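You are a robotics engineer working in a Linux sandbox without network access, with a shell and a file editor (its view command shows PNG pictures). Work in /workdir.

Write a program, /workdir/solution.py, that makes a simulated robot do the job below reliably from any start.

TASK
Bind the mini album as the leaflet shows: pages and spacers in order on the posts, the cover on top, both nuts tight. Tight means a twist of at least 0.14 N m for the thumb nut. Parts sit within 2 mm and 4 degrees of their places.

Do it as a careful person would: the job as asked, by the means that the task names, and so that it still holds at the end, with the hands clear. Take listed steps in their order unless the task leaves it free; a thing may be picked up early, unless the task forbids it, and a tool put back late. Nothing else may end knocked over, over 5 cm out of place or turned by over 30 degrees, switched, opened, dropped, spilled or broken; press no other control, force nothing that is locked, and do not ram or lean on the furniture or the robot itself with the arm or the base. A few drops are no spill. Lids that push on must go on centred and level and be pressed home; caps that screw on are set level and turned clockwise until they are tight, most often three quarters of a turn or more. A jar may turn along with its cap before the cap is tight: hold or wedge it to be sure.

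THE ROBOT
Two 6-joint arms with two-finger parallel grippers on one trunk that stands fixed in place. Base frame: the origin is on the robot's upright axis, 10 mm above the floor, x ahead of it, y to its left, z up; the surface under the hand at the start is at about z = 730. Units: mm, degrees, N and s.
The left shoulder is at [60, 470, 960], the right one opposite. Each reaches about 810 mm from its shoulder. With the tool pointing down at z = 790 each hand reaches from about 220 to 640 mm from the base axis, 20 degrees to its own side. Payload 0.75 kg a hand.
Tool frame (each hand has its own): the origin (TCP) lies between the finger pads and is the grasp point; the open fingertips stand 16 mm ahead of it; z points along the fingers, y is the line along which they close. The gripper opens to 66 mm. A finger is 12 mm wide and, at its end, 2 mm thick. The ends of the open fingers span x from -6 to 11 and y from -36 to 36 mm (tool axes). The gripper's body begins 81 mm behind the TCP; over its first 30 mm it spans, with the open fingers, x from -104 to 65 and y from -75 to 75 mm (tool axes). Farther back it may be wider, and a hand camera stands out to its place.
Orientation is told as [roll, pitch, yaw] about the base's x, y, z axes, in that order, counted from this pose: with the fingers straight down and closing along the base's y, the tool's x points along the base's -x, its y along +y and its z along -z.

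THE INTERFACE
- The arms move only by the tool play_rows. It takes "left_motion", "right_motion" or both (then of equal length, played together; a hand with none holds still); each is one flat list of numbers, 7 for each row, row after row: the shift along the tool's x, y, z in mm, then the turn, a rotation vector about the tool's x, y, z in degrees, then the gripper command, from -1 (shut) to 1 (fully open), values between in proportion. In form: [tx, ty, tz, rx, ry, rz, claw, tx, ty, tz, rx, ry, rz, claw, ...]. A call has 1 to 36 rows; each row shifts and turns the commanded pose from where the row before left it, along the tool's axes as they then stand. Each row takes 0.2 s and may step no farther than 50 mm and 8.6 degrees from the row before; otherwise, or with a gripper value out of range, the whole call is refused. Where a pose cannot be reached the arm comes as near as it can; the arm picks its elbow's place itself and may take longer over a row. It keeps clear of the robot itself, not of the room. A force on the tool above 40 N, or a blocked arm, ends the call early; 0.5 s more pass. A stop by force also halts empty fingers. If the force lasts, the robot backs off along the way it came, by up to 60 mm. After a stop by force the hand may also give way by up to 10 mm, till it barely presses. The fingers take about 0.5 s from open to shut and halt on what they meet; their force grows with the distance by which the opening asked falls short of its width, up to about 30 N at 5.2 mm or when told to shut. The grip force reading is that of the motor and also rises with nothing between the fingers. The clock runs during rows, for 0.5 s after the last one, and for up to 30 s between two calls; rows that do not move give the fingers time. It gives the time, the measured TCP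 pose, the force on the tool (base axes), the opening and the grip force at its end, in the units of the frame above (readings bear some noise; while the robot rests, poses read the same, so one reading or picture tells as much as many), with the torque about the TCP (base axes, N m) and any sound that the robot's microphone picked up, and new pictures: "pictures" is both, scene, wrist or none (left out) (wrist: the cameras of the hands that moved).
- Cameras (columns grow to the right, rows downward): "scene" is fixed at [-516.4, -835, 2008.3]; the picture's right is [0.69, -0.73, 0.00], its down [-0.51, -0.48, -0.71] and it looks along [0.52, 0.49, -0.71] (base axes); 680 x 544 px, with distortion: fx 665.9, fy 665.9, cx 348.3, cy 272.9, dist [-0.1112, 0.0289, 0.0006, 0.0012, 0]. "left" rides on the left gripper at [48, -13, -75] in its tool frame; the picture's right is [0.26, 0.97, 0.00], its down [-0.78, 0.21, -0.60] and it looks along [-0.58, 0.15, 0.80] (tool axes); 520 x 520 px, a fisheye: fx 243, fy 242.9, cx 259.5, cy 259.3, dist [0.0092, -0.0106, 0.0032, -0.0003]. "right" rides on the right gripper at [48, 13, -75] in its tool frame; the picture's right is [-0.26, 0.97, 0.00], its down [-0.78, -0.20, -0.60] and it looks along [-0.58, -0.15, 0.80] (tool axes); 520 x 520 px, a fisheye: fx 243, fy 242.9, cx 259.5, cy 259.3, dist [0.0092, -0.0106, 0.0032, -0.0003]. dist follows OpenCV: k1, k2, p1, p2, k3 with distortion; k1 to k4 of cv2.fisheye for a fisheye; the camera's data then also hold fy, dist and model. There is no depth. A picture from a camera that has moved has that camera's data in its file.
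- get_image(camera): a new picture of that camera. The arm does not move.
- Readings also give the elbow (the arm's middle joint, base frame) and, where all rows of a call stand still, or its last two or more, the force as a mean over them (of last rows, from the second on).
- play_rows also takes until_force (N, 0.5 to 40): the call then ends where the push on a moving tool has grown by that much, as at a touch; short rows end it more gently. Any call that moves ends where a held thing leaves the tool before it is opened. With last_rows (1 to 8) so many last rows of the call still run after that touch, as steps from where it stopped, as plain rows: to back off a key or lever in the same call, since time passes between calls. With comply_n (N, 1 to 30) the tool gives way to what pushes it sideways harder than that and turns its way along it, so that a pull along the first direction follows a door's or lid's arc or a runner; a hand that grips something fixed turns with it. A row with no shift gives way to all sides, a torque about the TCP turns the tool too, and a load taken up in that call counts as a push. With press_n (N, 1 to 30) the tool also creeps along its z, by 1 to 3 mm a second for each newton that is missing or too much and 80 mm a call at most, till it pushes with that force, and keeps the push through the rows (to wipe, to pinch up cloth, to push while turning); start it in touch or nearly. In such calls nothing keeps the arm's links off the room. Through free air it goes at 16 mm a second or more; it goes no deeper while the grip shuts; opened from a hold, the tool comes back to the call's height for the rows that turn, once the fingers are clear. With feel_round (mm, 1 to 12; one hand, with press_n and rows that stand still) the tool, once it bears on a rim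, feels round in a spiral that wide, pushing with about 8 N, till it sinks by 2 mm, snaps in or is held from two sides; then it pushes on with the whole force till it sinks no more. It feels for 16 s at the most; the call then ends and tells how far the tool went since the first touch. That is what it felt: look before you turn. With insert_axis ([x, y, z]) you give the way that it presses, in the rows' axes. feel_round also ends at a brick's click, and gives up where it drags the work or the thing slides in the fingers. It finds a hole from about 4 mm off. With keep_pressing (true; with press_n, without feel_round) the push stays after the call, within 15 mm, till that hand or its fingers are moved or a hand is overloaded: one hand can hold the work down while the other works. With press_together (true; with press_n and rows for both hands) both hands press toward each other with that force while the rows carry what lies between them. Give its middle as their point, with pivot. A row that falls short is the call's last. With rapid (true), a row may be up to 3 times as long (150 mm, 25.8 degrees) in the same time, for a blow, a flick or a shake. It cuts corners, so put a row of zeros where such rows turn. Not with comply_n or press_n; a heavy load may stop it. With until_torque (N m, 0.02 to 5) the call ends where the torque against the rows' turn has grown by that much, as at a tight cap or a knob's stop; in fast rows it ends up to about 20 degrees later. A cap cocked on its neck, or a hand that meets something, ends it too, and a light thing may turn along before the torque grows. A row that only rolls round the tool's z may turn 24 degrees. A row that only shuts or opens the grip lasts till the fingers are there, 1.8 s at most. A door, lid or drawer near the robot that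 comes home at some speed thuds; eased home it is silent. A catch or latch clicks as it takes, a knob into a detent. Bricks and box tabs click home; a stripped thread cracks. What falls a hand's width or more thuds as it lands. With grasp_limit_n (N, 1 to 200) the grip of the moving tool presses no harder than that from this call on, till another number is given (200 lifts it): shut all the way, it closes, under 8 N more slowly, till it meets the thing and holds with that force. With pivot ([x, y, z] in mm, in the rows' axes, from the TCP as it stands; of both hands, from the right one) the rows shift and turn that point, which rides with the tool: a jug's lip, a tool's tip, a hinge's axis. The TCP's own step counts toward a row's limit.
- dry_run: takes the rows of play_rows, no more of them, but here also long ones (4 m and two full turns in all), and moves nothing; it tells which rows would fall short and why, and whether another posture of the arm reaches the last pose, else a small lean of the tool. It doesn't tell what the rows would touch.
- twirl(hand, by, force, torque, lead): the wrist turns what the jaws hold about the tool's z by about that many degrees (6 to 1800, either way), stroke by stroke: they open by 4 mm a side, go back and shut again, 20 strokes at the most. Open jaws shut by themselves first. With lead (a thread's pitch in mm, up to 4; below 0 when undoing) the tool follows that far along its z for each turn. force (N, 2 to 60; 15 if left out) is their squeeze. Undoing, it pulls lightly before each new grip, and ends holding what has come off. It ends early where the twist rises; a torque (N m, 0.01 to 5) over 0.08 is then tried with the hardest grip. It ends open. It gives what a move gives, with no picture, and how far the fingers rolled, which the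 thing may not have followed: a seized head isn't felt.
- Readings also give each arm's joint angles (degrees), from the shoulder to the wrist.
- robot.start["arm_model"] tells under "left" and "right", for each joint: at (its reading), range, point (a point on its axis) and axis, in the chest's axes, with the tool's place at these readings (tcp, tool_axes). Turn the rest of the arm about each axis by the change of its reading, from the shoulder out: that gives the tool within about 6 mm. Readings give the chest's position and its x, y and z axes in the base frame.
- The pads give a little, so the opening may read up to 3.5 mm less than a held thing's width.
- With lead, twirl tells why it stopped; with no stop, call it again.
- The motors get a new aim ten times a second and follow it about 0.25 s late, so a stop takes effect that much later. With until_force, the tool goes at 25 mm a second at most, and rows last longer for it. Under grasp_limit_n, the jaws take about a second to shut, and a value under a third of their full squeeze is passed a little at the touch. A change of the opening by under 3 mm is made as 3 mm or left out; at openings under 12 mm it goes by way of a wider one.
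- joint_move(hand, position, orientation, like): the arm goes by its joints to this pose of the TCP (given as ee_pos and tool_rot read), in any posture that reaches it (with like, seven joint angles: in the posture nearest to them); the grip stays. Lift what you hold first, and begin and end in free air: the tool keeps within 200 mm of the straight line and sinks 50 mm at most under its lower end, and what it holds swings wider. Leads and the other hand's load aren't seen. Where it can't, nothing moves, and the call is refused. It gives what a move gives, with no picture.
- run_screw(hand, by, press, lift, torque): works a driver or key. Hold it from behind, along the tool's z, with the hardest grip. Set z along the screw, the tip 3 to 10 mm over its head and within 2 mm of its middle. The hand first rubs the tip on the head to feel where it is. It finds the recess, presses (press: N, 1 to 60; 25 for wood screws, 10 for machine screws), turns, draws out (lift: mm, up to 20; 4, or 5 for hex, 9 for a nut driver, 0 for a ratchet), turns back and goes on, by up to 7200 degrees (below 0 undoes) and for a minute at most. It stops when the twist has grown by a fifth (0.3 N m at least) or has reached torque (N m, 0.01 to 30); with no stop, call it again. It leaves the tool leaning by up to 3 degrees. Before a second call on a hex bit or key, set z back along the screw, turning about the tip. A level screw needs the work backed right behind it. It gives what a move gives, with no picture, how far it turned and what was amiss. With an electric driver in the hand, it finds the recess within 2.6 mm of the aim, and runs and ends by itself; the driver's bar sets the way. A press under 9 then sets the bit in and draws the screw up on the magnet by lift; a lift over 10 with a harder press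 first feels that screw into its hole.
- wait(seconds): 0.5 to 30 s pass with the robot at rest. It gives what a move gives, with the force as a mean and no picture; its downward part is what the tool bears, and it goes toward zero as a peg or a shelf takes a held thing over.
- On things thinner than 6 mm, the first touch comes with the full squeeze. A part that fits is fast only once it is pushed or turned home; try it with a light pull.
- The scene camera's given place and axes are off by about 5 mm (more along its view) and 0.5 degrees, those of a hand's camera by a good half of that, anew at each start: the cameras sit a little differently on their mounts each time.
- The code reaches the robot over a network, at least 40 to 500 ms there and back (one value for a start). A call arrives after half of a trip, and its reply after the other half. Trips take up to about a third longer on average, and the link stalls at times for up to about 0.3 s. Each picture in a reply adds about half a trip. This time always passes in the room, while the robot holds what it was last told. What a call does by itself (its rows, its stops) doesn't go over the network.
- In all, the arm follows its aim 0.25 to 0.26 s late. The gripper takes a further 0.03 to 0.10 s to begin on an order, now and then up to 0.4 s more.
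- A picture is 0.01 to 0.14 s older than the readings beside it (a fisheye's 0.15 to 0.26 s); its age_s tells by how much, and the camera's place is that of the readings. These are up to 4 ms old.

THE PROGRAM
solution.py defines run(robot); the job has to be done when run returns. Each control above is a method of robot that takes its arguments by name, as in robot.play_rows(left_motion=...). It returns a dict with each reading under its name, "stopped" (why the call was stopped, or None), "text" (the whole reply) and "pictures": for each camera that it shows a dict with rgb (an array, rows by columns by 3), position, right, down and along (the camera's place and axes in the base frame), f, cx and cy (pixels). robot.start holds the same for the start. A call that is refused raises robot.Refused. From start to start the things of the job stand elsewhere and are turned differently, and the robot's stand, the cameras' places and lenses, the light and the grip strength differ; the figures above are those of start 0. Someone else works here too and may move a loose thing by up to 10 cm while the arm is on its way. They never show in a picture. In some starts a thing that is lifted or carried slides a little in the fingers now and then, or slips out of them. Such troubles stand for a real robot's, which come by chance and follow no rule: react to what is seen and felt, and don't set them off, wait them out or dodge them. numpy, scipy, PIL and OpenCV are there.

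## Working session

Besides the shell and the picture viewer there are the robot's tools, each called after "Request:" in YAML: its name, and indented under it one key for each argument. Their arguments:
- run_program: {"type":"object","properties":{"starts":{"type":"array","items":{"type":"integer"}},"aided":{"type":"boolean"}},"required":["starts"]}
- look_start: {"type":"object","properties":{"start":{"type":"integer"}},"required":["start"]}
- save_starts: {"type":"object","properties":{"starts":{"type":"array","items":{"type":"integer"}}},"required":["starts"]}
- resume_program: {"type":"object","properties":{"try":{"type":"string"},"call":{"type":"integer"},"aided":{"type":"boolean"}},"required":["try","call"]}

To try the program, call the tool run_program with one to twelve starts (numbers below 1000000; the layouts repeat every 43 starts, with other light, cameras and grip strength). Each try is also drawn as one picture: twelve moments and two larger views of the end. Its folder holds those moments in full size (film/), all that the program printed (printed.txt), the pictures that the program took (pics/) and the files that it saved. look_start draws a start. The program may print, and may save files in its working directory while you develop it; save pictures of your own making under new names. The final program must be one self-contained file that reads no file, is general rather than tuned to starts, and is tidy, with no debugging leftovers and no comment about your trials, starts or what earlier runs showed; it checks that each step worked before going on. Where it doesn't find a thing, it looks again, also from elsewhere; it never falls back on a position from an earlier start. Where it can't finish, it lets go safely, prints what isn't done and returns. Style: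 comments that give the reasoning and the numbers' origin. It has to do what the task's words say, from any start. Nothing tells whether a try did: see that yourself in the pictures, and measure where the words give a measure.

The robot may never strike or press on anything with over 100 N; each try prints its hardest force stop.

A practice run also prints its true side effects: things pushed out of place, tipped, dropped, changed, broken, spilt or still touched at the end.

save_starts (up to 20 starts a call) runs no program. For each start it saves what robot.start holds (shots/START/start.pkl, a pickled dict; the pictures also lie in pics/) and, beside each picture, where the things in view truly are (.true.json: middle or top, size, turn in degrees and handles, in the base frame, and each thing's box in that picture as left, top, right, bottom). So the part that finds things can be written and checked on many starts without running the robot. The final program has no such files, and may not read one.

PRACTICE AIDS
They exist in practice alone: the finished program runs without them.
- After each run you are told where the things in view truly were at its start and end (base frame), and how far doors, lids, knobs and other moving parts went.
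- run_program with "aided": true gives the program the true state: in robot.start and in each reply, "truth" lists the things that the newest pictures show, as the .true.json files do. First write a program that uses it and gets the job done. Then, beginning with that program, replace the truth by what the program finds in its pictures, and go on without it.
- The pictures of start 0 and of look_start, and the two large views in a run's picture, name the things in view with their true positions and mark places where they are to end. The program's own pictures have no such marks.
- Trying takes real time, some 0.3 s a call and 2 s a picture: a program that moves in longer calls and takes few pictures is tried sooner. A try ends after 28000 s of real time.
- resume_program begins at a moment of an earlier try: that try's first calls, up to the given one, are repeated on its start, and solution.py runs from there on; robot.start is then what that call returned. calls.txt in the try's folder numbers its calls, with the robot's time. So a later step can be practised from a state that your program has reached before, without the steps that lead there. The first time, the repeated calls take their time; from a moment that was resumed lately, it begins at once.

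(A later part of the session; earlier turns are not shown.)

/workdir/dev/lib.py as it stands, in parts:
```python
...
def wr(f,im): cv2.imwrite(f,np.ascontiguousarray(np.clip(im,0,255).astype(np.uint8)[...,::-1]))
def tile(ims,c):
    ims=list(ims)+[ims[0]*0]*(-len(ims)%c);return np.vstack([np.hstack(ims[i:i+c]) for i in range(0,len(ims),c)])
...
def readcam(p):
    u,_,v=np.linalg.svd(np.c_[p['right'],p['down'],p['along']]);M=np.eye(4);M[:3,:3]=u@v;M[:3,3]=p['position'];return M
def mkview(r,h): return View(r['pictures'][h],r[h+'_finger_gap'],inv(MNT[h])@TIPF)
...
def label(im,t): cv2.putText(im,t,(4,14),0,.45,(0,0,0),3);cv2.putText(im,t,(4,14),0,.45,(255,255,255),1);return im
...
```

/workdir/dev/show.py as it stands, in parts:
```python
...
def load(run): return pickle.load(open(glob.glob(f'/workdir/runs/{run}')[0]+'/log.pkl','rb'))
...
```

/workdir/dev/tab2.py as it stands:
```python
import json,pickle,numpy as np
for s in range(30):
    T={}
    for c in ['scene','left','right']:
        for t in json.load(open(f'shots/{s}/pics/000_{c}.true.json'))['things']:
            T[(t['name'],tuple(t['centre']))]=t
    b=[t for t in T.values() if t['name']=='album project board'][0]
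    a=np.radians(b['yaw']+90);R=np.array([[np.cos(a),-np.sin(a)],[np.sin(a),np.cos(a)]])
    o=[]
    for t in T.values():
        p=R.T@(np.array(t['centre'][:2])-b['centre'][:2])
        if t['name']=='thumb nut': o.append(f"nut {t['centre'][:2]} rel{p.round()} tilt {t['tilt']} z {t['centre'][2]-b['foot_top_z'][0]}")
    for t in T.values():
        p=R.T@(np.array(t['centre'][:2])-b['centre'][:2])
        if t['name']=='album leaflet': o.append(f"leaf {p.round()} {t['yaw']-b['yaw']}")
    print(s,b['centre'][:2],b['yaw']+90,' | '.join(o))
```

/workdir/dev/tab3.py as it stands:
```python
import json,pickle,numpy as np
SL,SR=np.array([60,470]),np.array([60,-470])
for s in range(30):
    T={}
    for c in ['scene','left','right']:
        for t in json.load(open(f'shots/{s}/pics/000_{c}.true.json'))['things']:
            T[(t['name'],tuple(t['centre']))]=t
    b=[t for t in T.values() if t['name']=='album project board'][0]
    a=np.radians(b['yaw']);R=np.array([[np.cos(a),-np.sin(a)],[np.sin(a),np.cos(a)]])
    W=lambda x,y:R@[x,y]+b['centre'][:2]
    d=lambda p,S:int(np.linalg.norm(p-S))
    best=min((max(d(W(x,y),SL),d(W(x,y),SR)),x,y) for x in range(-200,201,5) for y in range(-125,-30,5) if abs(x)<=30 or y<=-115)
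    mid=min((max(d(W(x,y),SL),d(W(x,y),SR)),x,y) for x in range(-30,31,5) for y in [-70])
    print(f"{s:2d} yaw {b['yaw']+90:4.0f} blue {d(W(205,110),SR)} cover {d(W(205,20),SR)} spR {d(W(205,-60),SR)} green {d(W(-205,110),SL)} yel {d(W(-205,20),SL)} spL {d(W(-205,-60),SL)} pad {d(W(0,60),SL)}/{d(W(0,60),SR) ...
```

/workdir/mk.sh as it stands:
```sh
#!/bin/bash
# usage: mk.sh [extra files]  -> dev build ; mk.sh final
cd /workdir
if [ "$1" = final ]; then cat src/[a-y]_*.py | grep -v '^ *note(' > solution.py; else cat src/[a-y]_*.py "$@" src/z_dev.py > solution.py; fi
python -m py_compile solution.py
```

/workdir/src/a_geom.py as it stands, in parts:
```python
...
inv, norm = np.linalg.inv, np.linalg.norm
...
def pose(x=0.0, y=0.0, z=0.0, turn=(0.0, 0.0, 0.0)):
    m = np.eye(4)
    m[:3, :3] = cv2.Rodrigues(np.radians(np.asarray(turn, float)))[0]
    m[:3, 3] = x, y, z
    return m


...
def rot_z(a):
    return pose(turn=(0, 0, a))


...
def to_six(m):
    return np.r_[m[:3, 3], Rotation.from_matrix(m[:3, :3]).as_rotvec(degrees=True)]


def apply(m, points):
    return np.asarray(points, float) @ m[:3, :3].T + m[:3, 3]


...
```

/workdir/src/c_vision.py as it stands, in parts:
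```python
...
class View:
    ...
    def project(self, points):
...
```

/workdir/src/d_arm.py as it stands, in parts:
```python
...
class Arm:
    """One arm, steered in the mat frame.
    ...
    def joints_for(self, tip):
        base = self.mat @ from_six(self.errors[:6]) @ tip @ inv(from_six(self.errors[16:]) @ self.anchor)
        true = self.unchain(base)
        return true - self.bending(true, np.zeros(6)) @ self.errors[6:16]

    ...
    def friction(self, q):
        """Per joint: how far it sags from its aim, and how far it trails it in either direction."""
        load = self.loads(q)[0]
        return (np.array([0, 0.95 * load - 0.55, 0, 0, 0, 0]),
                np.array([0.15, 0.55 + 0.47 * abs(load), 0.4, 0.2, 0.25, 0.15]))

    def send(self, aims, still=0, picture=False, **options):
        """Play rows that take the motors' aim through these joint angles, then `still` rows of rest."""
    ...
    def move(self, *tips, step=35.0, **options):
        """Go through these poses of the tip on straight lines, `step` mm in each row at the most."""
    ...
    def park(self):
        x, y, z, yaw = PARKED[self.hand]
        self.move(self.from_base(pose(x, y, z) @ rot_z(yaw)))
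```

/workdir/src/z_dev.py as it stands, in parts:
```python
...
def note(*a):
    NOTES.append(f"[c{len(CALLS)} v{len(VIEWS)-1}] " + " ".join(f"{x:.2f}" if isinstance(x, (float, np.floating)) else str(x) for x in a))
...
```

```bash
cd /workdir && cat dev/x_base.py dev/x1.py dev/lib.py dev/show.py
```

```text
def corners(part, m=None, top=THICK):
    return apply(part.pose if m is None else m, [[x * 80, y * part.width / 2, z] for x in (1, -1) for y in (1, -1) for z in (0, top)])
def level(m, z=None):
    return pose(m[0, 3], m[1, 3], m[2, 3] if z is None else z) @ rot_z(yaw_of(m))
def up(m, h): return pose(0, 0, h) @ m
class X:
    def __init__(s, robot):
        s.robot = robot; s.arms = {h: Arm(robot, h) for h in ('left', 'right')}; s.parts = kit_parts(); s.back = s.parts[0]
        for a in s.arms.values(): a.park()
        for a in s.arms.values():
            a.move(pose(380, 150 * a.side, 960) @ rot_z(-90 * a.side), still=1, picture=True)
            v = a.picture(); a.camera = a.camera @ from_six(fit_fingers(v, a.camera))
            f = find_mat(v, a.camera @ inv(a.tip)); m = a.tip @ inv(a.camera) @ f.seen; a.mat = level(m); a.learn(inv(f.seen) @ a.camera)
            note('mat', f.share, to_six(m)); a.park()
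    def look(s, a, held=None):
        return a.look([corners(p, a.tip @ p.inhand if p is held else None) for p in s.parts])
    def locate(s, v, p, sp=3.):
        seen = rough_fit(v, v.mat @ p.pose, p.shape, (sp, sp, 0, 0, 0, sp * .7), reach=int(8 * sp))
        f = Fit(v, seen, p.shape, (3, 3, .2, .1, .1, 2)); m = inv(v.mat) @ f.seen
        note('locate', p.name, f.share, to_six(inv(p.pose) @ m), 'mat', v.fit.share)
        p.pose = level(m, p.pose[2, 3])
    def servo(s, a, T, held=None, tol=.8, n=5, step=15):
        for i in range(n):
            a.move(T, step=step, still=1, picture=True); e0 = to_six(inv(T) @ a.tip); v = s.look(a, held); e = to_six(inv(T) @ a.tip)
            note('servo', e0, e, v.fit.share)
            if norm(e[:3]) < tol: break
        return v
    def pick(s, a, p, x=0, tilt=0, depth=2.5, force=None):
        flip = 0 if abs(wrap(a.bearing(p.pose[:3, 3]) - yaw_of(p.pose) - 30 * a.side)) < 90 else 180
        g = pose(x, 0, -depth) @ rot_z(flip) @ rot_y(-tilt) @ pose(3, 0, 0)
        a.claw = min(1, (p.width + 16) / 33 - 1)
        a.move(up(p.pose @ g, 90), up(p.pose @ g, 55), still=1, picture=True); s.locate(s.look(a), p)
        s.locate(s.servo(a, up(p.pose @ g, 14), tol=1.5), p, 1.)
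        s.servo(a, p.pose @ g, tol=1.2, step=5, n=3)
        a.grip(0, still=5, picture=True, **({'grasp_limit_n': force} if force else {})); v = s.look(a); p.inhand = inv(a.tip) @ p.pose
        note('grip', a.gap, a.reply[a.hand + '_finger_force'], to_six(a.tip)); s.inhand(v, p)
        a.move(up(a.tip, 60), step=15, still=1, picture=True); s.inhand(s.look(a, p), p); note('lifted', a.gap, to_six(a.tip @ p.inhand))
    def inhand(s, v, p):
        seen = rough_fit(v, v.hand @ p.inhand, p.shape, (1.5, 1, 1.5, 1, 3, 1), reach=20)
        f = Fit(v, seen, p.shape, (3, 3, 3, 3, 3, 3)); p.inhand = inv(v.hand) @ f.seen
        note('inhand', p.name, f.share, to_six(inv(p.inhand)), np.sqrt(np.diag(f.cov)))
    def put(s, a, p, M):
        a.move(up(M, 60) @ inv(p.inhand), up(M, 25) @ inv(p.inhand), still=1, picture=True); s.inhand(s.look(a, p), p)
        s.servo(a, up(M, .5) @ inv(p.inhand), p, tol=2, step=6, n=2); p.pose = level(a.tip @ p.inhand, M[2, 3])
        a.grip(p.width + 16); a.move(up(a.tip, 55), step=15, still=1, picture=True); s.locate(s.look(a), p)
    def site(s, Y=-110):
        a = s.arms['left']; xs = np.arange(-200, 200, 5.); B = inv(a.from_base(np.eye(4)))
        return pose(xs[np.argmin([abs(apply(B, [x, Y, 0])[1]) for x in xs])], Y, 0)
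def run(robot):
    s = X(robot); a = s.arms['right']; w = s.arms['left']; b = s.back
    s.pick(a, b, tilt=15, depth=1.)
    s.put(a, b, s.site())
    p = s.parts[1]; s.pick(a, p)
    w.move(b.pose @ pose(-180, 0, 90) @ rot_y(-25), b.pose @ pose(-170, 10, 50) @ rot_y(-25), still=2, picture=True)
    v0 = s.look(w); f0 = Fit(v0, v0.mat @ b.pose, b.shape, (2, 2, .1, .05, .05, 2)); note('watch', f0.share, to_six(inv(v0.mat @ b.pose) @ f0.seen)); b0 = b.pose
    def track():
        v = w.picture(); v.hide(apply(v0.mat, corners(p, a.tip @ p.inhand)))
        f = Fit(v, f0.seen @ inv(b0) @ b.pose, b.shape, (2, 2, .01, .01, .01, 2)); b.pose = level(b0 @ inv(f0.seen) @ f.seen, 0); return to_six(inv(b0) @ b.pose)[[0, 1, 5]]
    a.move(up(b.pose, 70) @ inv(p.inhand), up(b.pose, 45) @ inv(p.inhand), still=1, picture=True); s.inhand(s.look(a, p), p)
    def rel(): return to_six(inv(b.pose @ pose(0, 18, 0)) @ a.tip @ p.inhand @ pose(0, 18, 0))
    rng = np.random.default_rng(0); bias = np.zeros(6); r = rel()
    def aim(z, d, off=np.zeros(6)):
        q = a.joints_for(b.pose @ pose(0, 0, z) @ from_six(bias + off) @ inv(p.inhand)); sag, band = a.friction(q)
        dq = a.joints_for(b.pose @ pose(0, 0, z + d) @ from_six(bias + off) @ inv(p.inhand)) - q
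        return q - sag + band * np.sign(dq) * [0, 1, 0, 0, 0, 0], band * [1, 0, 1, 1, 1, 1]
    for i in range(24):
        off = np.r_[rng.normal(0, .7 * (i > 11), 2), 0, 0, 0, 0]
        top, band = aim(38, 1, off); z = 34 if i < 4 else 22
        a.send([aim(max(r[2], 20) + 1, 1, off)[0], aim(32, 1, off)[0], top, top] + [aim(38 - k * .6, -1, off)[0] + band * (1.3 - k * .2) * (-1) ** k for k in range(7)] + [aim(y, -1, off)[0] for y in np.linspace(34, z, 6)], still=1, picture=True)
        s.inhand(s.look(a, p), p); NOTES.pop(); r0 = rel(); t = track(); r = rel()
        note('peck', off[:2], r0, 'back', t, 'now', r[[0, 1, 5]], a.reply['right_ft_force'][2])
        if i < 4: bias -= .6 * (r - [0, 0, 34, 0, 0, 0])
        elif 1: bias -= .25 * (r - off) * [1, 1, 0, 0, 0, 1]
import sys,pickle,glob,time,json,os
exec(''.join(open(f).read() for f in sorted(glob.glob('/workdir/src/[a-y]_*.py'))))
np.set_printoptions(suppress=True,precision=2,linewidth=200)
def wr(f,im): cv2.imwrite(f,np.ascontiguousarray(np.clip(im,0,255).astype(np.uint8)[...,::-1]))
def tile(ims,c):
    ims=list(ims)+[ims[0]*0]*(-len(ims)%c);return np.vstack([np.hstack(ims[i:i+c]) for i in range(0,len(ims),c)])
TIPF=pose(0,0,16)@np.diag([-1.,1,-1,1])
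MNT=dict(left=from_six([48,-13,-75,-31.09,-23.88,72.46]),right=from_six([48,13,-75,-25.82,-33.42,100.78]))
def readcam(p):
    u,_,v=np.linalg.svd(np.c_[p['right'],p['down'],p['along']]);M=np.eye(4);M[:3,:3]=u@v;M[:3,3]=p['position'];return M
def mkview(r,h): return View(r['pictures'][h],r[h+'_finger_gap'],inv(MNT[h])@TIPF)
def big(v,k=1): return cv2.resize(v.lens['rgb'],None,fx=k,fy=k,interpolation=cv2.INTER_CUBIC)
def dots(im,U,col,k=1,r=.8):
    for u in U: cv2.circle(im,tuple((((u+.5)*k-.5)*16).astype(int).tolist()),int(r*16),col,-1,cv2.LINE_AA,4)
    return im
def drawfit(im,f,k=1):
    if hasattr(f,'trace'): dots(im,f.trace.pixels[f.found],(0,255,0),k);dots(im,f.trace.pixels[~f.found],(255,0,0),k)
    return im
def label(im,t): cv2.putText(im,t,(4,14),0,.45,(0,0,0),3);cv2.putText(im,t,(4,14),0,.45,(255,255,255),1);return im
def truths(s):
    T={}
    for c in ['scene','left','right']:
        for t in json.load(open(f'/workdir/shots/{s}/pics/000_{c}.true.json'))['things']: T[(t['name'],tuple(t['centre']))]=t
    b=[t for t in T.values() if t['name']=='album project board'][0]
    return pose(*b['centre'][:2],b['foot_top_z'][1]-8)@rot_z(b['yaw']),list(T.values())
from lib import *
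def load(run): return pickle.load(open(glob.glob(f'/workdir/runs/{run}')[0]+'/log.pkl','rb'))
def view(d):
    v=View(d['lens'],d['gap'],d['cam']);v.mat=d['mat'];v.placed=d['placed'];return v
if __name__=='__main__':
    V=load(sys.argv[1])['views'];ims=[];opt=[a for a in sys.argv[2:] if a[0].isalpha()];k=2 if 'z' in opt else 1
    for i in [int(a) for a in sys.argv[2:] if not a[0].isalpha()]:
        d=V[i];im=cv2.resize(d['lens']['rgb'],None,fx=k,fy=k,interpolation=cv2.INTER_CUBIC)
        if 'f' in opt:
            for f in d['fits']:
                if not f['mat'] or 'm' in opt: dots(im,f['px'][f['found']],(0,255,0),k);dots(im,f['px'][~f['found']],(255,0,0),k)
        im=im[100:720,200:840] if k==2 else im[:440]
        ims.append(label(np.ascontiguousarray(im),f"v{i%len(V)} c{d['call']} {d['hand']} {'>'.join(d['stack'][-4:-1])}"))
    wr('/workdir/dev/a.png',tile(ims,min(len(ims),2 if k==2 else 3)))
```

View /workdir/start0/pics/000_scene.png

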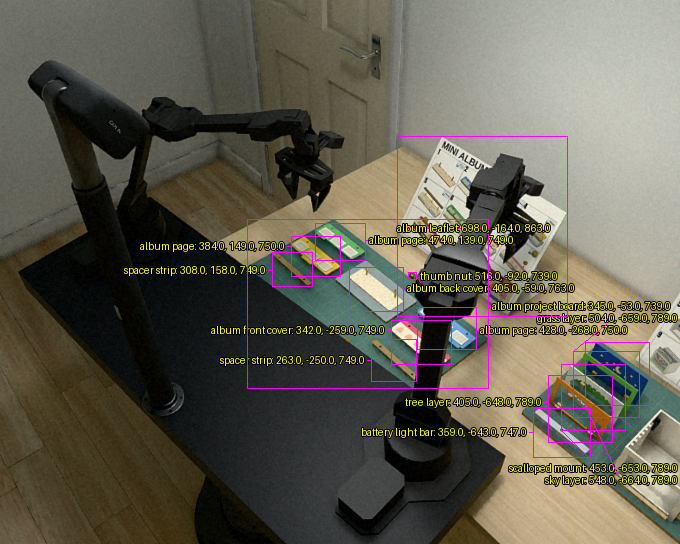

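```bash
cd /workdir && python dev/tab2.py; python dev/tab3.py; ls runs/014_start2 runs/007_start0; cat runs/014_start2/notes.txt | head -60
```

```text
0 [345.0, -53.0] -6.0 nut [225.0, -124.0] rel[-112.  -83.] tilt 0 z 16.0 | nut [516.0, -92.0] rel[174. -21.] tilt 28 z 9.0 | leaf [363. -73.] -1.0
1 [431.0, 2.0] -11.0 nut [298.0, 67.0] rel[-143.   38.] tilt 0 z 16.0 | nut [616.0, 93.0] rel[164. 125.] tilt 0 z 16.0
2 [424.0, -9.0] -3.0 nut [273.0, -202.0] rel[-141. -201.] tilt 0 z 16.0 | nut [323.0, 217.0] rel[-113.  220.] tilt 0 z 16.0
3 [394.0, 25.0] -8.0 nut [261.0, -69.0] rel[-119. -112.] tilt 0 z 16.0 | nut [527.0, -195.0] rel[ 162. -199.] tilt 0 z 16.0
4 [430.0, 5.0] 14.0 nut [316.0, -126.0] rel[-142. -100.] tilt 0 z 15.0 | nut [339.0, -160.0] rel[-128. -138.] tilt 0 z 15.0
5 [405.0, -75.0] -3.0 nut [325.0, -49.0] rel[-81.  22.] tilt 0 z 16.0 | nut [606.0, 89.0] rel[192. 174.] tilt 180 z 7.0
6 [382.0, 98.0] -8.0 nut [525.0, -58.0] rel[ 163. -135.] tilt 0 z 16.0 | nut [588.0, 277.0] rel[179. 206.] tilt 85 z 9.0 | leaf [355. -44.] -6.0
7 [374.0, -63.0] -7.0 nut [299.0, 17.0] rel[-84.  70.] tilt 0 z 15.0 | nut [316.0, -152.0] rel[-47. -95.] tilt 0 z 15.0 | leaf [328.  98.] 3.0
8 [390.0, 38.0] -8.0 nut [276.0, 20.0] rel[-110.  -34.] tilt 0 z 16.0 | nut [582.0, 51.0] rel[188.  40.] tilt 0 z 7.0
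9 [396.0, 7.0] -13.0 nut [573.0, -7.0] rel[176.  26.] tilt 24 z 9.0 | nut [569.0, -157.0] rel[ 205. -121.] tilt 0 z 6.0 | leaf [336.  23.] 2.0
10 [343.0, 77.0] 14.0 nut [274.0, -16.0] rel[-89. -74.] tilt 0 z 16.0 | nut [234.0, -42.0] rel[-135.  -89.] tilt 0 z 16.0
11 [406.0, 171.0] 14.0 nut [564.0, 319.0] rel[189. 105.] tilt 0 z 7.0 | nut [315.0, -49.0] rel[-142. -191.] tilt 0 z 16.0 | leaf [ 317. -123.] 1.0
12 [382.0, 93.0] 13.0 nut [604.0, 0.0] rel[ 195. -141.] tilt 0 z 7.0 | nut [571.0, 114.0] rel[189. -22.] tilt 0 z 7.0 | leaf [326. -13.] 1.0
13 [454.0, -58.0] 8.0 nut [324.0, -147.0] rel[-141.  -70.] tilt 0 z 15.0 | nut [669.0, -148.0] rel[ 200. -119.] tilt 0 z 6.0
14 [449.0, 53.0] -3.0 nut [655.0, 52.0] rel[206.  10.] tilt 0 z 6.0 | nut [319.0, 225.0] rel[-139.  165.] tilt 0 z 15.0
15 [455.0, 82.0] 13.0 nut [355.0, -44.0] rel[-126. -100.] tilt 0 z 16.0 | nut [354.0, -100.0] rel[-139. -155.] tilt 0 z 16.0
16 [425.0, 47.0] 14.0 nut [296.0, 56.0] rel[-123.   40.] tilt 0 z 16.0 | nut [251.0, 268.0] rel[-115.  257.] tilt 0 z 16.0
17 [481.0, -122.0] -11.0 nut [608.0, -328.0] rel[ 164. -178.] tilt 0 z 16.0 | nut [334.0, -253.0] rel[-119. -157.] tilt 0 z 16.0
18 [460.0, -125.0] -11.0 nut [673.0, -103.0] rel[205.  62.] tilt 0 z 7.0 | nut [623.0, -203.0] rel[175. -45.] tilt 22 z 9.0
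19 [454.0, 154.0] -2.0 nut [348.0, 227.0] rel[-108.   69.] tilt 0 z 16.0 | nut [655.0, 154.0] rel[201.   7.] tilt 0 z 7.0
20 [458.0, 8.0] -9.0 nut [642.0, -80.0] rel[196. -58.] tilt 0 z 6.0 | nut [363.0, 291.0] rel[-138.  265.] tilt 0 z 15.0
21 [446.0, -34.0] 1.0 nut [381.0, -119.0] rel[-66. -84.] tilt 0 z 16.0 | nut [313.0, -109.0] rel[-134.  -73.] tilt 0 z 16.0
22 [476.0, -25.0] 30.0 nut [522.0, -116.0] rel[  -6. -102.] tilt 0 z 16.0 | nut [528.0, 234.0] rel[175. 198.] tilt 47 z 9.0
23 [364.0, -130.0] -9.0 nut [298.0, 50.0] rel[-93. 167.] tilt 0 z 16.0 | nut [244.0, -236.0] rel[-102. -123.] tilt 0 z 16.0 | leaf [343.  51.] 14.0
24 [447.0, -36.0] 0.0 nut [316.0, 7.0] rel[-131.   43.] tilt 0 z 16.0 | nut [422.0, -114.0] rel[-25. -78.] tilt 0 z 16.0
25 [419.0, 146.0] 9.0 nut [343.0, 50.0] rel[-90. -83.] tilt 0 z 16.0 | nut [311.0, 98.0] rel[-114.  -31.] tilt 0 z 16.0
26 [420.0, -71.0] -11.0 nut [302.0, -125.0] rel[-106.  -76.] tilt 0 z 15.0 | nut [353.0, 33.0] rel[-86.  89.] tilt 0 z 15.0 | leaf [336.  18.] 12.0
27 [460.0, -25.0] -5.0 nut [375.0, 61.0] rel[-92.  78.] tilt 0 z 16.0 | nut [606.0, -226.0] rel[ 163. -188.] tilt 0 z 16.0
28 [447.0, 36.0] -10.0 nut [310.0, -30.0] rel[-123.  -89.] tilt 0 z 16.0 | nut [353.0, 118.0] rel[-107.   64.] tilt 0 z 16.0
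29 [415.0, 13.0] -14.0 nut [291.0, -81.0] rel[ -98. -121.] tilt 0 z 16.0 | nut [293.0, 56.0] rel[-129.   12.] tilt 0 z 16.0 | leaf [316. -71.] 7.0
 0 yaw   -6 blue 423 cover 353 spR 299 green 531 yel 457 spL 398 pad 631/536 site (498, -40, -125) [225.  -0.] mid 532 nuts [(383, 0), (592, 28)]
 1 yaw  -11 blue 505 cover 441 spR 392 green 592 yel 507 spL 434 pad 643/630 site (530, 25, -125) [304.   1.] mid 557 nuts [(468, 0), (671, 0)]
 2 yaw   -3 blue 526 cover 452 spR 391 green 559 yel 481 spL 415 pad 642/623 site (529, -5, -125) [299.   3.] mid 554 nuts [(342, 0), (364, 0)]
 3 yaw   -8 blue 498 cover 435 spR 388 green 537 yel 453 spL 382 pad 600/625 site (514, 45, -125) [264.  -2.] mid 541 nuts [(448, 0), (541, 0)]
 4 yaw   14 blue 607 cover 521 spR 446 green 489 yel 428 spL 384 pad 621/650 site (529, -25, -125) [303.  -1.] mid 558 nuts [(428, 0), (417, 0)]
 5 yaw   -3 blue 480 cover 401 spR 335 green 580 yel 507 spL 448 pad 681/563 site (521, -70, -125) [284.   1.] mid 581 nuts [(497, 0), (665, 180)]
 6 yaw   -8 blue 533 cover 478 spR 440 green 495 yel 408 spL 332 pad 538/677 site (505, 115, -125) [242.   2.] mid 601 nuts [(621, 0), (562, 85)]
 7 yaw   -7 blue 441 cover 368 spR 311 green 564 yel 488 spL 426 pad 656/547 site (510, -50, -125) [256.   2.] mid 553 nuts [(512, 0), (408, 0)]
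 8 yaw   -8 blue 502 cover 441 spR 395 green 527 yel 443 spL 371 pad 587/633 site (511, 55, -125) [259.   1.] mid 551 nuts [(499, 0), (669, 0)]
 9 yaw  -13 blue 470 cover 412 spR 371 green 567 yel 482 spL 408 pad 618/608 site (514, 35, -125) [266.   1.] mid 539 nuts [(691, 24), (597, 0)]
10 yaw   14 blue 577 cover 498 spR 431 green 379 yel 315 spL 272 pad 509/657 site (502, 50, -125) [234.  -2.] mid 548 nuts [(501, 0), (462, 0)]
11 yaw   14 blue 687 cover 609 spR 544 green 409 yel 329 spL 264 pad 494/770 site (537, 145, -125) [320.   0.] mid 659 nuts [(526, 0), (492, 0)]
12 yaw   13 blue 613 cover 534 spR 467 green 412 yel 342 spL 289 pad 526/690 site (518, 65, -125) [275.   2.] mid 579 nuts [(718, 0), (622, 0)]
13 yaw    8 blue 576 cover 490 spR 414 green 566 yel 502 spL 452 pad 689/618 site (538, -75, -125) [320.  -1.] mid 600 nuts [(417, 0), (688, 0)]
14 yaw   -3 blue 579 cover 509 spR 452 green 554 yel 470 spL 399 pad 614/686 site (537, 60, -125) [321.  -0.] mid 589 nuts [(727, 0), (356, 0)]
15 yaw   13 blue 665 cover 582 spR 511 green 484 yel 411 spL 353 pad 588/724 site (550, 55, -125) [346.   0.] mid 606 nuts [(518, 0), (472, 0)]
16 yaw   14 blue 624 cover 540 spR 468 green 466 yel 400 spL 350 pad 588/679 site (533, 15, -125) [307.   2.] mid 560 nuts [(476, 0), (278, 0)]
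17 yaw  -11 blue 505 cover 426 spR 359 green 701 yel 621 spL 552 pad 771/586 site (567, -100, -125) [377.   0.] mid 655 nuts [(566, 0), (349, 0)]
18 yaw  -11 blue 484 cover 405 spR 339 green 686 yel 607 spL 539 pad 760/567 site (557, -105, -125) [357.   2.] mid 646 nuts [(714, 0), (623, 22)]
19 yaw   -2 blue 647 cover 583 spR 533 green 523 yel 435 spL 358 pad 554/769 site (540, 160, -125) [323.  -2.] mid 678 nuts [(376, 0), (673, 0)]
20 yaw   -9 blue 540 cover 472 spR 418 green 605 yel 520 spL 447 pad 656/654 site (543, 30, -125) [330.  -2.] mid 572 nuts [(700, 0), (351, 0)]
21 yaw    1 blue 551 cover 470 spR 401 green 575 yel 501 spL 440 pad 672/624 site (538, -35, -125) [320.  -1.] mid 570 nuts [(475, 0), (440, 0)]
22 yaw   30 blue 693 cover 603 spR 523 green 485 yel 451 spL 434 pad 659/666 site (536, -100, -125) [318.  -1.] mid 608 nuts [(582, 0), (524, 47)]
23 yaw   -9 blue 399 cover 321 spR 258 green 608 yel 535 spL 476 pad 709/491 site (511, -110, -125) [258.  -2.] mid 608 nuts [(482, 0), (297, 0)]
24 yaw    0 blue 547 cover 467 spR 399 green 581 yel 506 spL 444 pad 675/623 site (538, -35, -125) [322.  -1.] mid 571 nuts [(529, 0), (507, 0)]
25 yaw    9 blue 659 cover 585 spR 522 green 447 yel 366 spL 297 pad 523/752 site (536, 130, -125) [316.  -2.] mid 646 nuts [(506, 0), (448, 0)]
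26 yaw  -11 blue 463 cover 391 spR 335 green 622 yel 541 spL 472 pad 693/570 site (532, -50, -125) [307.   2.] mid 580 nuts [(421, 0), (526, 0)]
27 yaw   -5 blue 543 cover 467 spR 405 green 606 yel 526 spL 458 pad 679/636 site (546, -15, -125) [337.   1.] mid 576 nuts [(516, 0), (598, 0)]
28 yaw  -10 blue 540 cover 477 spR 429 green 587 yel 501 spL 425 pad 629/666 site (535, 60, -125) [313.  -1.] mid 580 nuts [(506, 0), (457, 0)]
29 yaw  -14 blue 485 cover 428 spR 387 green 585 yel 498 spL 423 pad 626/624 site (520, 45, -125) [283.  -0.] mid 547 nuts [(452, 0), (475, 0)]
runs/007_start0:
calls.txt
film
film.png
log.pkl
pics
printed.txt
solution.py

runs/014_start2:
calls.txt
film
film.png
log.pkl
notes.txt
pics
printed.txt
solution.py
[c3 v0] mat 0.92 [433.55  -0.4  744.58   0.14   1.17 -88.77]
[c5 v1] mat 0.92 [422.38  -8.28 748.15  -0.67   0.89 -93.16]
[c7 v2] locate back cover 0.94 [-0.01 -0.02  0.09 -0.    0.   -0.04] mat 0.79
[c8 v3] servo [ 0.52 -0.02  3.11 -0.02  0.2  -0.04] [-0.64  0.38  2.01  0.05  0.29 -0.14] 0.64
[c9 v4] servo [ 2.72 -0.53  0.17 -0.18 -0.1   0.18] [ 2.39 -0.65  0.39 -0.17 -0.03  0.2 ] 0.65
[c10 v5] servo [-0.86 -1.35 -1.36  0.07  0.06 -0.24] [-0.74 -1.62 -1.53 -0.    0.01 -0.22] 0.65
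[c11 v6] servo [-0.55  1.21 -2.06  0.23  0.2   0.01] [-0.17  1.39 -2.02  0.27  0.2  -0.  ] 0.65
[c12 v7] servo [-1.86 -0.65 -0.5   0.08 -0.1   0.17] [-2.25 -0.85 -0.27  0.07 -0.09  0.11] 0.64
[c12 v7] locate back cover 0.92 [ 0.12 -0.08  0.13  0.01 -0.06 -0.03] mat 0.64
[c13 v8] servo [ 1.73 -2.02  3.03 -0.5  -0.37  0.24] [ 1.57 -2.07  3.2  -0.51 -0.43  0.31] 0.60
[c14 v9] servo [ 1.38 -1.95  3.12 -0.42 -0.14  0.02] [ 1.54 -1.9   3.02 -0.43 -0.09  0.05] 0.62
[c15 v10] servo [ 1.12 -1.59  2.78 -0.22 -0.52 -0.35] [ 1.07 -1.67  2.83 -0.2  -0.56 -0.46] 0.62
[c16 v11] grip 48.60 26.80 [ -3.29  60.42  10.8   24.54  -0.24 177.76]
[c16 v11] inhand back cover 0.92 [ -4.38   0.21   2.28  24.42   0.18 177.84] [0.81 0.07 0.4  0.42 0.16 0.04]
[c17 v12] inhand back cover 0.87 [ -3.51   0.12   2.71  23.7    0.31 177.9 ] [0.85 0.07 0.41 0.46 0.17 0.05]
[c17 v12] lifted 48.60 [ 2.44 57.11 60.91 -0.07 -0.42  0.06]
[c18 v13] inhand back cover 0.92 [ -4.41   0.16   2.19  23.72  -0.2  178.01] [0.8  0.07 0.41 0.45 0.16 0.04]
[c19 v14] servo [ 1.08 -1.03  0.75 -0.01 -0.07  0.06] [ 0.28 -0.82  0.2   0.15  0.1   0.19] 0.53
[c21 v15] locate back cover 0.95 [-1.48  1.63 -0.02  0.01 -0.03 -0.38] mat 0.68
[c22 v16] locate blue page 0.97 [ 0.06  0.07 -0.02  0.   -0.03 -0.02] mat 0.62
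[c23 v17] servo [-1.52 -0.11 -1.45  0.36 -0.22  0.19] [-1.92 -0.12 -1.71  0.38 -0.19  0.23] 0.51
[c24 v18] servo [-1.04  1.83 -3.13  0.12  0.07 -0.14] [-1.04  1.83 -3.13  0.12  0.07 -0.14] 0.49
[c25 v19] servo [-0.56  2.38 -0.45  0.26  0.28  0.03] [-0.09  2.42 -0.69  0.21  0.28  0.07] 0.50
[c26 v20] servo [ 1.29  0.32  0.04 -0.13 -0.2   0.15] [ 1.    0.3   0.04 -0.1  -0.21  0.14] 0.50
[c26 v20] locate blue page 0.91 [-0.04  0.01 -0.1  -0.02 -0.03  0.02] mat 0.50
[c27 v21] servo [-0.04 -1.73  1.53 -0.33 -0.2  -0.17] [-0.04 -1.73  1.53 -0.33 -0.2  -0.17] 0.46
[c28 v22] servo [ 0.93 -0.87  1.26 -0.35 -0.07  0.02] [ 0.93 -0.87  1.26 -0.35 -0.07  0.02] 0.45
[c29 v23] servo [ 0.12  0.23 -0.51  0.11 -0.1   0.1 ] [ 0.12  0.23 -0.51  0.11 -0.1   0.1 ] 0.45
[c30 v24] grip 48.80 26.50 [ 202.13  109.74    4.98   -0.21   -0.28 -179.95]
[c30 v24] inhand blue page 0.90 [  -3.51    0.08   -3.16   -0.29    0.06 -179.87] [0.05 0.02 0.08 0.15 0.05 0.02]
[c31 v25] inhand blue page 0.77 [  -3.52   -0.06   -3.42    0.58   -1.57 -179.77] [0.05 0.02 0.1  0.22 0.07 0.03]
[c31 v25] lifted 48.80 [207.8  108.09  66.34   0.28   0.31  -0.26]
[c32 v26] watch 0.89 [-0.37 -0.    0.01 -0.    0.    0.19]
[c33 v27] inhand blue page 0.83 [  -3.45    0.05   -3.16    0.07   -0.2  -179.86] [0.04 0.02 0.08 0.16 0.05 0.02]
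[c35 v29] peck [0. 0.] [ 3.15  1.02 33.01  0.06 -0.77 -0.29] back [-0.07 -0.26 -0.42] now [3.08 1.3  0.13] 1.80
[c37 v31] peck [0. 0.] [-0.17 -0.15 34.22  0.05 -0.11 -0.29] back [-0.08 -0.36 -0.49] now [-0.18 -0.05 -0.22] 1.80
[c39 v33] peck [0. 0.] [-2.72  0.6  35.4   0.37  0.36 -0.02] back [-0.01 -0.23 -0.38] now [-2.75  0.47 -0.13] 3.10
[c41 v35] peck [0. 0.] [ 0.51  1.47 34.29  0.03 -0.14  0.16] back [-0.09 -0.4  -0.51] now [0.54 1.64 0.29] 2.00
[c43 v37] peck [0. 0.] [ 0.33 -0.69 26.37  0.13 -4.51 -0.2 ] back [-0.13 -0.12 -0.39] now [ 0.4  -0.96 -0.31] 5.80
[c45 v39] peck [0. 0.] [ 0.21 -0.16 23.81  0.49 -6.01  0.09] back [ 0.06 -0.21 -0.2 ] now [ 0.08 -0.08 -0.11] 5.40
[c47 v41] peck [0. 0.] [-0.36 -0.12 22.27 -0.21  0.13 -0.17] back [-1.41 -0.46 -0.2 ] now [ 1.1   0.13 -0.18] 2.60
[c49 v43] peck [0. 0.] [-3.05  0.73 30.6   0.13  0.17  0.1 ] back [-1.6  -0.15 -0.12] now [-2.83  0.43  0.03] 10.90
[c51 v45] peck [0. 0.] [ 2.27 -1.34 20.28 -0.41  0.17 -0.06] back [-1.04 -0.4  -0.39] now [ 1.63 -1.09  0.2 ] 3.00
[c53 v47] peck [0. 0.] [-0.36 -0.98 22.01 -0.42 -0.1   0.19] back [-1.68 -1.08 -0.61] now [ 0.21 -0.3   0.41] 3.20
[c55 v49] peck [0. 0.] [-3.44  1.3  30.57  0.25  0.12 -0.24] back [-2.77 -0.75 -0.67] now [-2.36  0.99 -0.17] 11.50
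[c57 v51] peck [0. 0.] [ 0.21 -0.19 20.91 -0.24 -0.36 -0.07] back [-3.13 -1.29 -1.26] now [0.38 0.35 0.52] 3.40
[c59 v53] peck [0.63 0.07] [-1.05  0.77 21.66 -0.05  0.31 -0.  ] back [-4.56 -0.37 -0.86] now [ 0.53 -0.12 -0.41] 2.70
[c61 v55] peck [-0.52 -0.65] [-2.64  0.72 30.56  0.16  0.17 -0.14] back [-5.12 -0.47 -0.9 ] now [-2.1   0.82 -0.09] 11.70
[c63 v57] peck [-0.32  0.15] [-1.08 -0.6  30.29  0.19  0.17 -0.02] back [-6.25  0.22 -0.95] now [ 0.06 -1.26  0.02] 11.30
[c65 v59] peck [-0.71 -0.15] [-3.4   1.31 30.61 -0.02  0.16  0.  ] back [-7.47  0.82 -0.96] now [-2.18  0.73  0.01] 11.00
[c67 v61] peck [-0.11  0.38] [ 0.41 -0.16 23.11 -0.13 -0.12  0.03] back [-7.38  0.85 -0.82] now [ 0.37 -0.19 -0.11] 4.00
[c69 v63] peck [0.15 0.25] [-0.73  1.47 30.43  0.18 -0.06  0.11] back [-8.29  0.87 -1.34] now [0.01 1.46 0.63] 8.80
[c71 v65] peck [-0.46 -0.09] [ 0.8  -0.52 22.42 -0.38 -0.27 -0.18] back [-8.04  0.46 -1.14] now [ 0.59 -0.12 -0.38] 3.10
[c73 v67] peck [0.55 1.05] [-0.64  0.23 30.1  -0.12  0.19  0.4 ] back [-9.03  0.39 -1.35] now [0.29 0.33 0.6 ] 11.90
[c75 v69] peck [-0.88  1.06] [-2.46  1.78 30.61 -0.03  0.21 -0.01] back [-9.82  1.04 -1.13] now [-1.58  1.16 -0.23] 10.80
[c77 v71] peck [0.94 0.55] [ 0.91 -0.45 23.33 -0.28  0.04  0.17] back [-9.88  0.86 -1.29] now [ 0.91 -0.27  0.33] 3.60
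[c79 v73] peck [ 0.19 -0.22] [-0.06 -1.53 30.66 -0.4   0.12 -0.06] back [-10.56   1.52  -1.12] now [ 0.68 -2.17 -0.23] 11.60
[c81 v75] peck [1.02 1.37] [ 1.36  0.88 23.33 -0.39 -0.07  0.34] back [-10.85   1.43  -1.44] now [1.54 0.98 0.66] 3.40
[c81 v75] cpu 8.26
```

```bash
cd /workdir && cat runs/007_start0/solution.py | tail -40; ls runs/007_start0/pics | head -50; cat runs/007_start0/printed.txt | head; python - <<'E'
import json
d=json.load(open('/workdir/shots/0/pics/000_left.true.json'))
for t in d['things']:
    if 'nut' in t['name'] or 'back' in t['name']: print(t)
print([k for k in d])
E
```

```text
    for i in range(6):
        p2,R2=fk(h,q+np.eye(6)[i]*1e-3);J[:,i]=np.r_[p2-p,Ro.from_matrix(R2@R.T).as_rotvec(degrees=True)]*1e3
    return J
def ik(h,p,R,q):
    q=np.array(q,float)
    for _ in range(6):
        p2,R2=fk(h,q);q+=np.linalg.solve(jac(h,q),np.r_[p-p2,Ro.from_matrix(R@R2.T).as_rotvec(degrees=True)])
    return q
def run(robot):
    LOG.append(robot.start)
    tr=robot.start['truth']
    b=[t for t in tr if t['name']=='album project board'][0]
    c=np.array(b['centre'][:2]+[b['foot_top_z'][1]]);yaw=b['yaw']+90;B=rv([0,0,yaw])
    A={h:Arm(robot,h) for h in('left','right')}
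    rng=np.random.default_rng(int(c[0]))
    for h in A: A[h].cmd([330,330*SIDE[h],1000],rpy(0,0,-45*SIDE[h]),hold=1,pictures='both')
    for h in A:
        a=A[h];s=SIDE[h];S=np.array([60,470*s,960])
        a.cmd([330,200*s,950],rpy(0,0,-90*s),hold=1,pictures='wrist')
        n=0
        while n<14:
            p=c+B@[rng.uniform(-130,90),s*rng.uniform(-60,260),rng.uniform(80,130)]
            R=rpy(0,0,yaw-s*90+rng.choice([0,0,1])*rng.uniform(-50,80)*s)@rv([0,-rng.choice([0,1])*rng.uniform(0,30),0])
            if np.linalg.norm(p-R[:,2]*200-S)>590 or p[0]<290 or p[0]>520: continue
            a.cmd(p,R,hold=1,pictures='wrist');n+=1
            if n in(5,10):
                for k in range(5): a.cmd(p+rng.normal(0,1,3)*[10,10,5]+[0,0,10],R@rv(rng.normal(0,1.5,3)),hold=1,pictures='wrist',tag='local')
        a.cmd([450,470*s,950],rpy(0,0,0),hold=1,pictures='wrist',tag='finger')
        for g in(0.5,0,-0.4,-0.6,-1,1):
            a.grip=g;a.cmd(a.cp,a.cR,hold=3,pictures='wrist',tag='finger')
        for t in tr:
            if t['name']=='thumb nut' and t['centre'][1]*s>0:
                n=np.array(t['centre']);az=np.degrees(np.arctan2(n[1]-S[1],n[0]-S[0]))
                for dy,tilt in((0,0),(-35,20),(35,20),(0,35)):
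                    R=rpy(0,0,az+dy)@rv([0,-tilt,0]);p=n+[0,0,75]
                    while np.linalg.norm(p-R[:,2]*200-S)>590 or (B.T@(p-c))[0]>135+tilt: p=p-Rz(az)@[3,0,0]
                    if p[0]<290: p[2]+=60
                    a.cmd(p+[0,0,30],R);a.cmd(p,R,hold=1,pictures='wrist',tag='nut');a.cmd(p+[0,0,50],R)
        a.cmd([330,330*s,1000],rpy(0,0,-45*s))
    save()
000_left.json
000_left.png
000_right.json
000_right.png
000_scene.json
000_scene.png
001_left.json
001_left.png
001_scene.json
001_scene.png
002_right.json
002_right.png
002_scene.json
002_scene.png
003_left.json
003_left.png
004_left.json
004_left.png
006_left.json
006_left.png
007_left.json
007_left.png
008_left.json
008_left.png
010_left.json
010_left.png
011_left.json
011_left.png
012_left.json
012_left.png
014_left.json
014_left.png
015_left.json
015_left.png
016_left.json
016_left.png
017_left.json
017_left.png
019_left.json
019_left.png
020_left.json
020_left.png
021_left.json
021_left.png
023_left.json
023_left.png
024_left.json
024_left.png
025_left.json
025_left.png
{'name': 'album back cover', 'centre': [405.0, -59.0, 763.0], 'size': [160.0, 50.0, 31.0], 'yaw': -96.0, 'tilt': 0, 'foot_top_z': [747.0, 778.0], 'box': [137, 161, 229, 222]}
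{'name': 'thumb nut', 'centre': [225.0, -124.0, 746.0], 'size': [20.0, 20.0, 14.0], 'yaw': 36.0, 'tilt': 0, 'foot_top_z': [739.0, 753.0], 'box': [152, 76, 169, 91]}
{'name': 'thumb nut', 'centre': [516.0, -92.0, 739.0], 'size': [20.0, 20.0, 14.0], 'yaw': 86.0, 'tilt': 28, 'foot_top_z': [727.0, 751.0]}
['time_s', 'things']
```

```bash
cd /workdir/dev && cat base0.py | head -40; cat > w1.py <<'E'
from lib import *
ims=[]
for s in (0,5,6,22,20):
    L=pickle.load(open(f'/workdir/runs/007_start{s}/log.pkl','rb'))
    nuts=[t for t in L[0]['truth'] if t['name']=='thumb nut']
    for r in L:
        if r.get('tag')=='nut' and r['pictures']:
            for h,p in r['pictures'].items():
                v=mkview(r,h);C=readcam(p)
                n=min(nuts,key=lambda t:norm(np.array(t['centre'])-C[:3,3]))
                tt=[t for t in r['truth'] if t['name']=='thumb nut' and norm(np.array(t['centre'])-n['centre'])<5]
                u=v.project(apply(inv(C),n['centre'])).astype(int)
                im=np.pad(p['rgb'],((60,60),(60,60),(0,0)))[u[1]+15:u[1]+105,u[0]+15:u[0]+105]
                ims.append(label(cv2.resize(im,None,fx=2,fy=2,interpolation=cv2.INTER_CUBIC),f"{s} t{n['tilt']}"))
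wr('a.png',tile(ims,8))
E
python w1.py
```

```text
import pickle, time, os, sys
import numpy as np
from scipy.spatial.transform import Rotation as Ro
np.set_printoptions(suppress=True,precision=2,linewidth=200)
DOWN=np.diag([-1.,1,-1])
def rpy(r,p,y): return Ro.from_euler('xyz',[r,p,y],degrees=True).as_matrix()@DOWN
def rv(v): return Ro.from_rotvec(v,degrees=True).as_matrix()
LOG=[]
class Arm:
    def __init__(s,robot,h):
        s.r=robot;s.h=h;s.last=robot.start;s.grip=1.0
        s.cp,s.cR=s.pose()
    def pose(s):
        return np.array(s.last[s.h+'_ee_pos']),rpy(*s.last[s.h+'_tool_rot'])
    def cmd(s,p,R,step=30,hold=0,tag='',**kw):
        p=np.array(p,float)
        w=Ro.from_matrix(s.cR.T@R).as_rotvec(degrees=True)
        n=int(max(1,np.ceil(np.linalg.norm(p-s.cp)/step),np.ceil(np.linalg.norm(w)/8)))
        rows=[];Rk=s.cR
        for k in range(n):
            rows+=list(Rk.T@(p-s.cp)/n)+list(w/n)+[s.grip]
            Rk=Rk@rv(w/n)
        rows+=[0,0,0,0,0,0,s.grip]*hold
        s.last=s.r.play_rows(**{s.h+'_motion':[float(x) for x in rows]},**kw)
        s.cp,s.cR=p,R
        mp,mR=s.pose()
        L=s.last
        pass
        LOG.append(dict(L,hand=s.h,cp=p,cR=R,tag=tag))
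        return L
def save(): pickle.dump(LOG,open('log.pkl','wb'))
SIDE={'left':1,'right':-1}
def Rz(a): return rv([0,0,a])
def Ry(a): return rv([0,a,0])
def fk(h,q):
    s=-SIDE[h]
    R=Rz(s*q[0])@Ry(q[1]);p=np.array([60,470*SIDE[h],960.])+R@[59.55,0,300]
    R=R@Ry(q[2]);p=p+R@[0,0,300]
    R=R@Rz(s*q[3])@Ry(q[4])@Rz(s*q[5])
    return p+R@[0,0,199.75],R
```

View /workdir/dev/a.png

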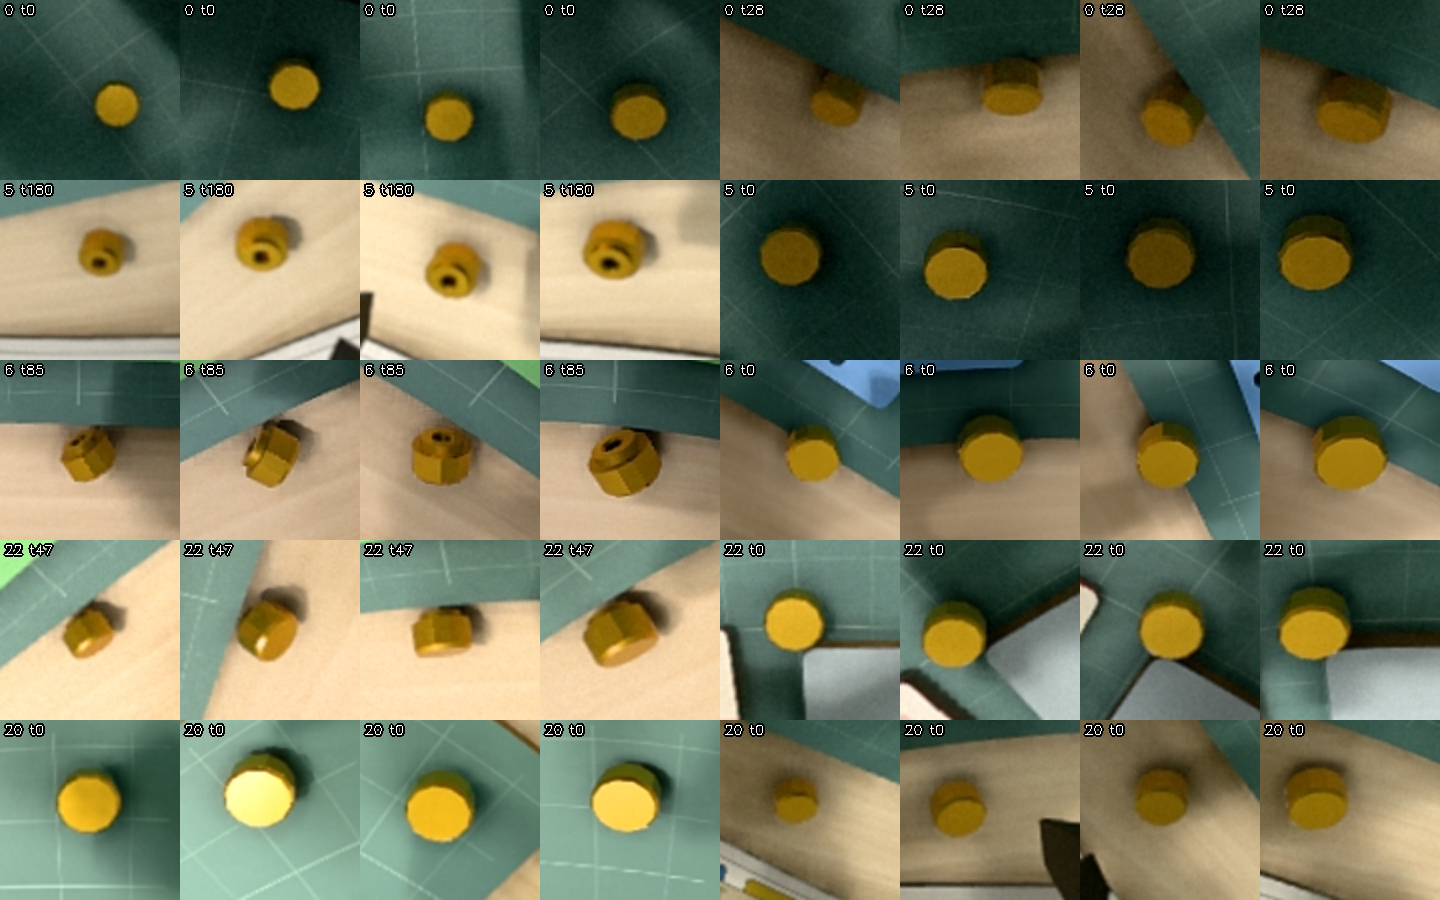

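```bash
cd /workdir && cat > dev/x2.py <<'E'
def run(robot):
    a = Arm(robot, 'right'); b = Arm(robot, 'left'); b.park(); a.park()
    T = pose(330, -20, 850) @ rot_z(80)
    a.move(pose(0,0,60)@T, T)
    rng = np.random.default_rng(0)
    for i in range(10):
        G = pose(*rng.normal(0, 2, 2), 0) @ T
        q = a.joints_for(G); sag, band = a.friction(q); e1 = np.eye(6)[1]
        base = q - sag + band * e1
        d = band * (1 - e1)
        a.send([base - e1 * 3.2, base - e1 * 3.2] + [base - e1 * .8 + d * (2.4 - k * .3) * (-1) ** k for k in range(8)] + [base - e1 * .8, base - e1 * .4, base], still=1)
        note('land', a.q - q, to_six(inv(G) @ a.tip)); q0 = a.q.copy()
        for k in (0.4, 0.8, 1.4):
            a.send([base + e1 * (k - .2), base + e1 * k], still=1); note('     ', k, a.q - q0)
E
./mk.sh dev/x2.py
```

```text
(no output)
```

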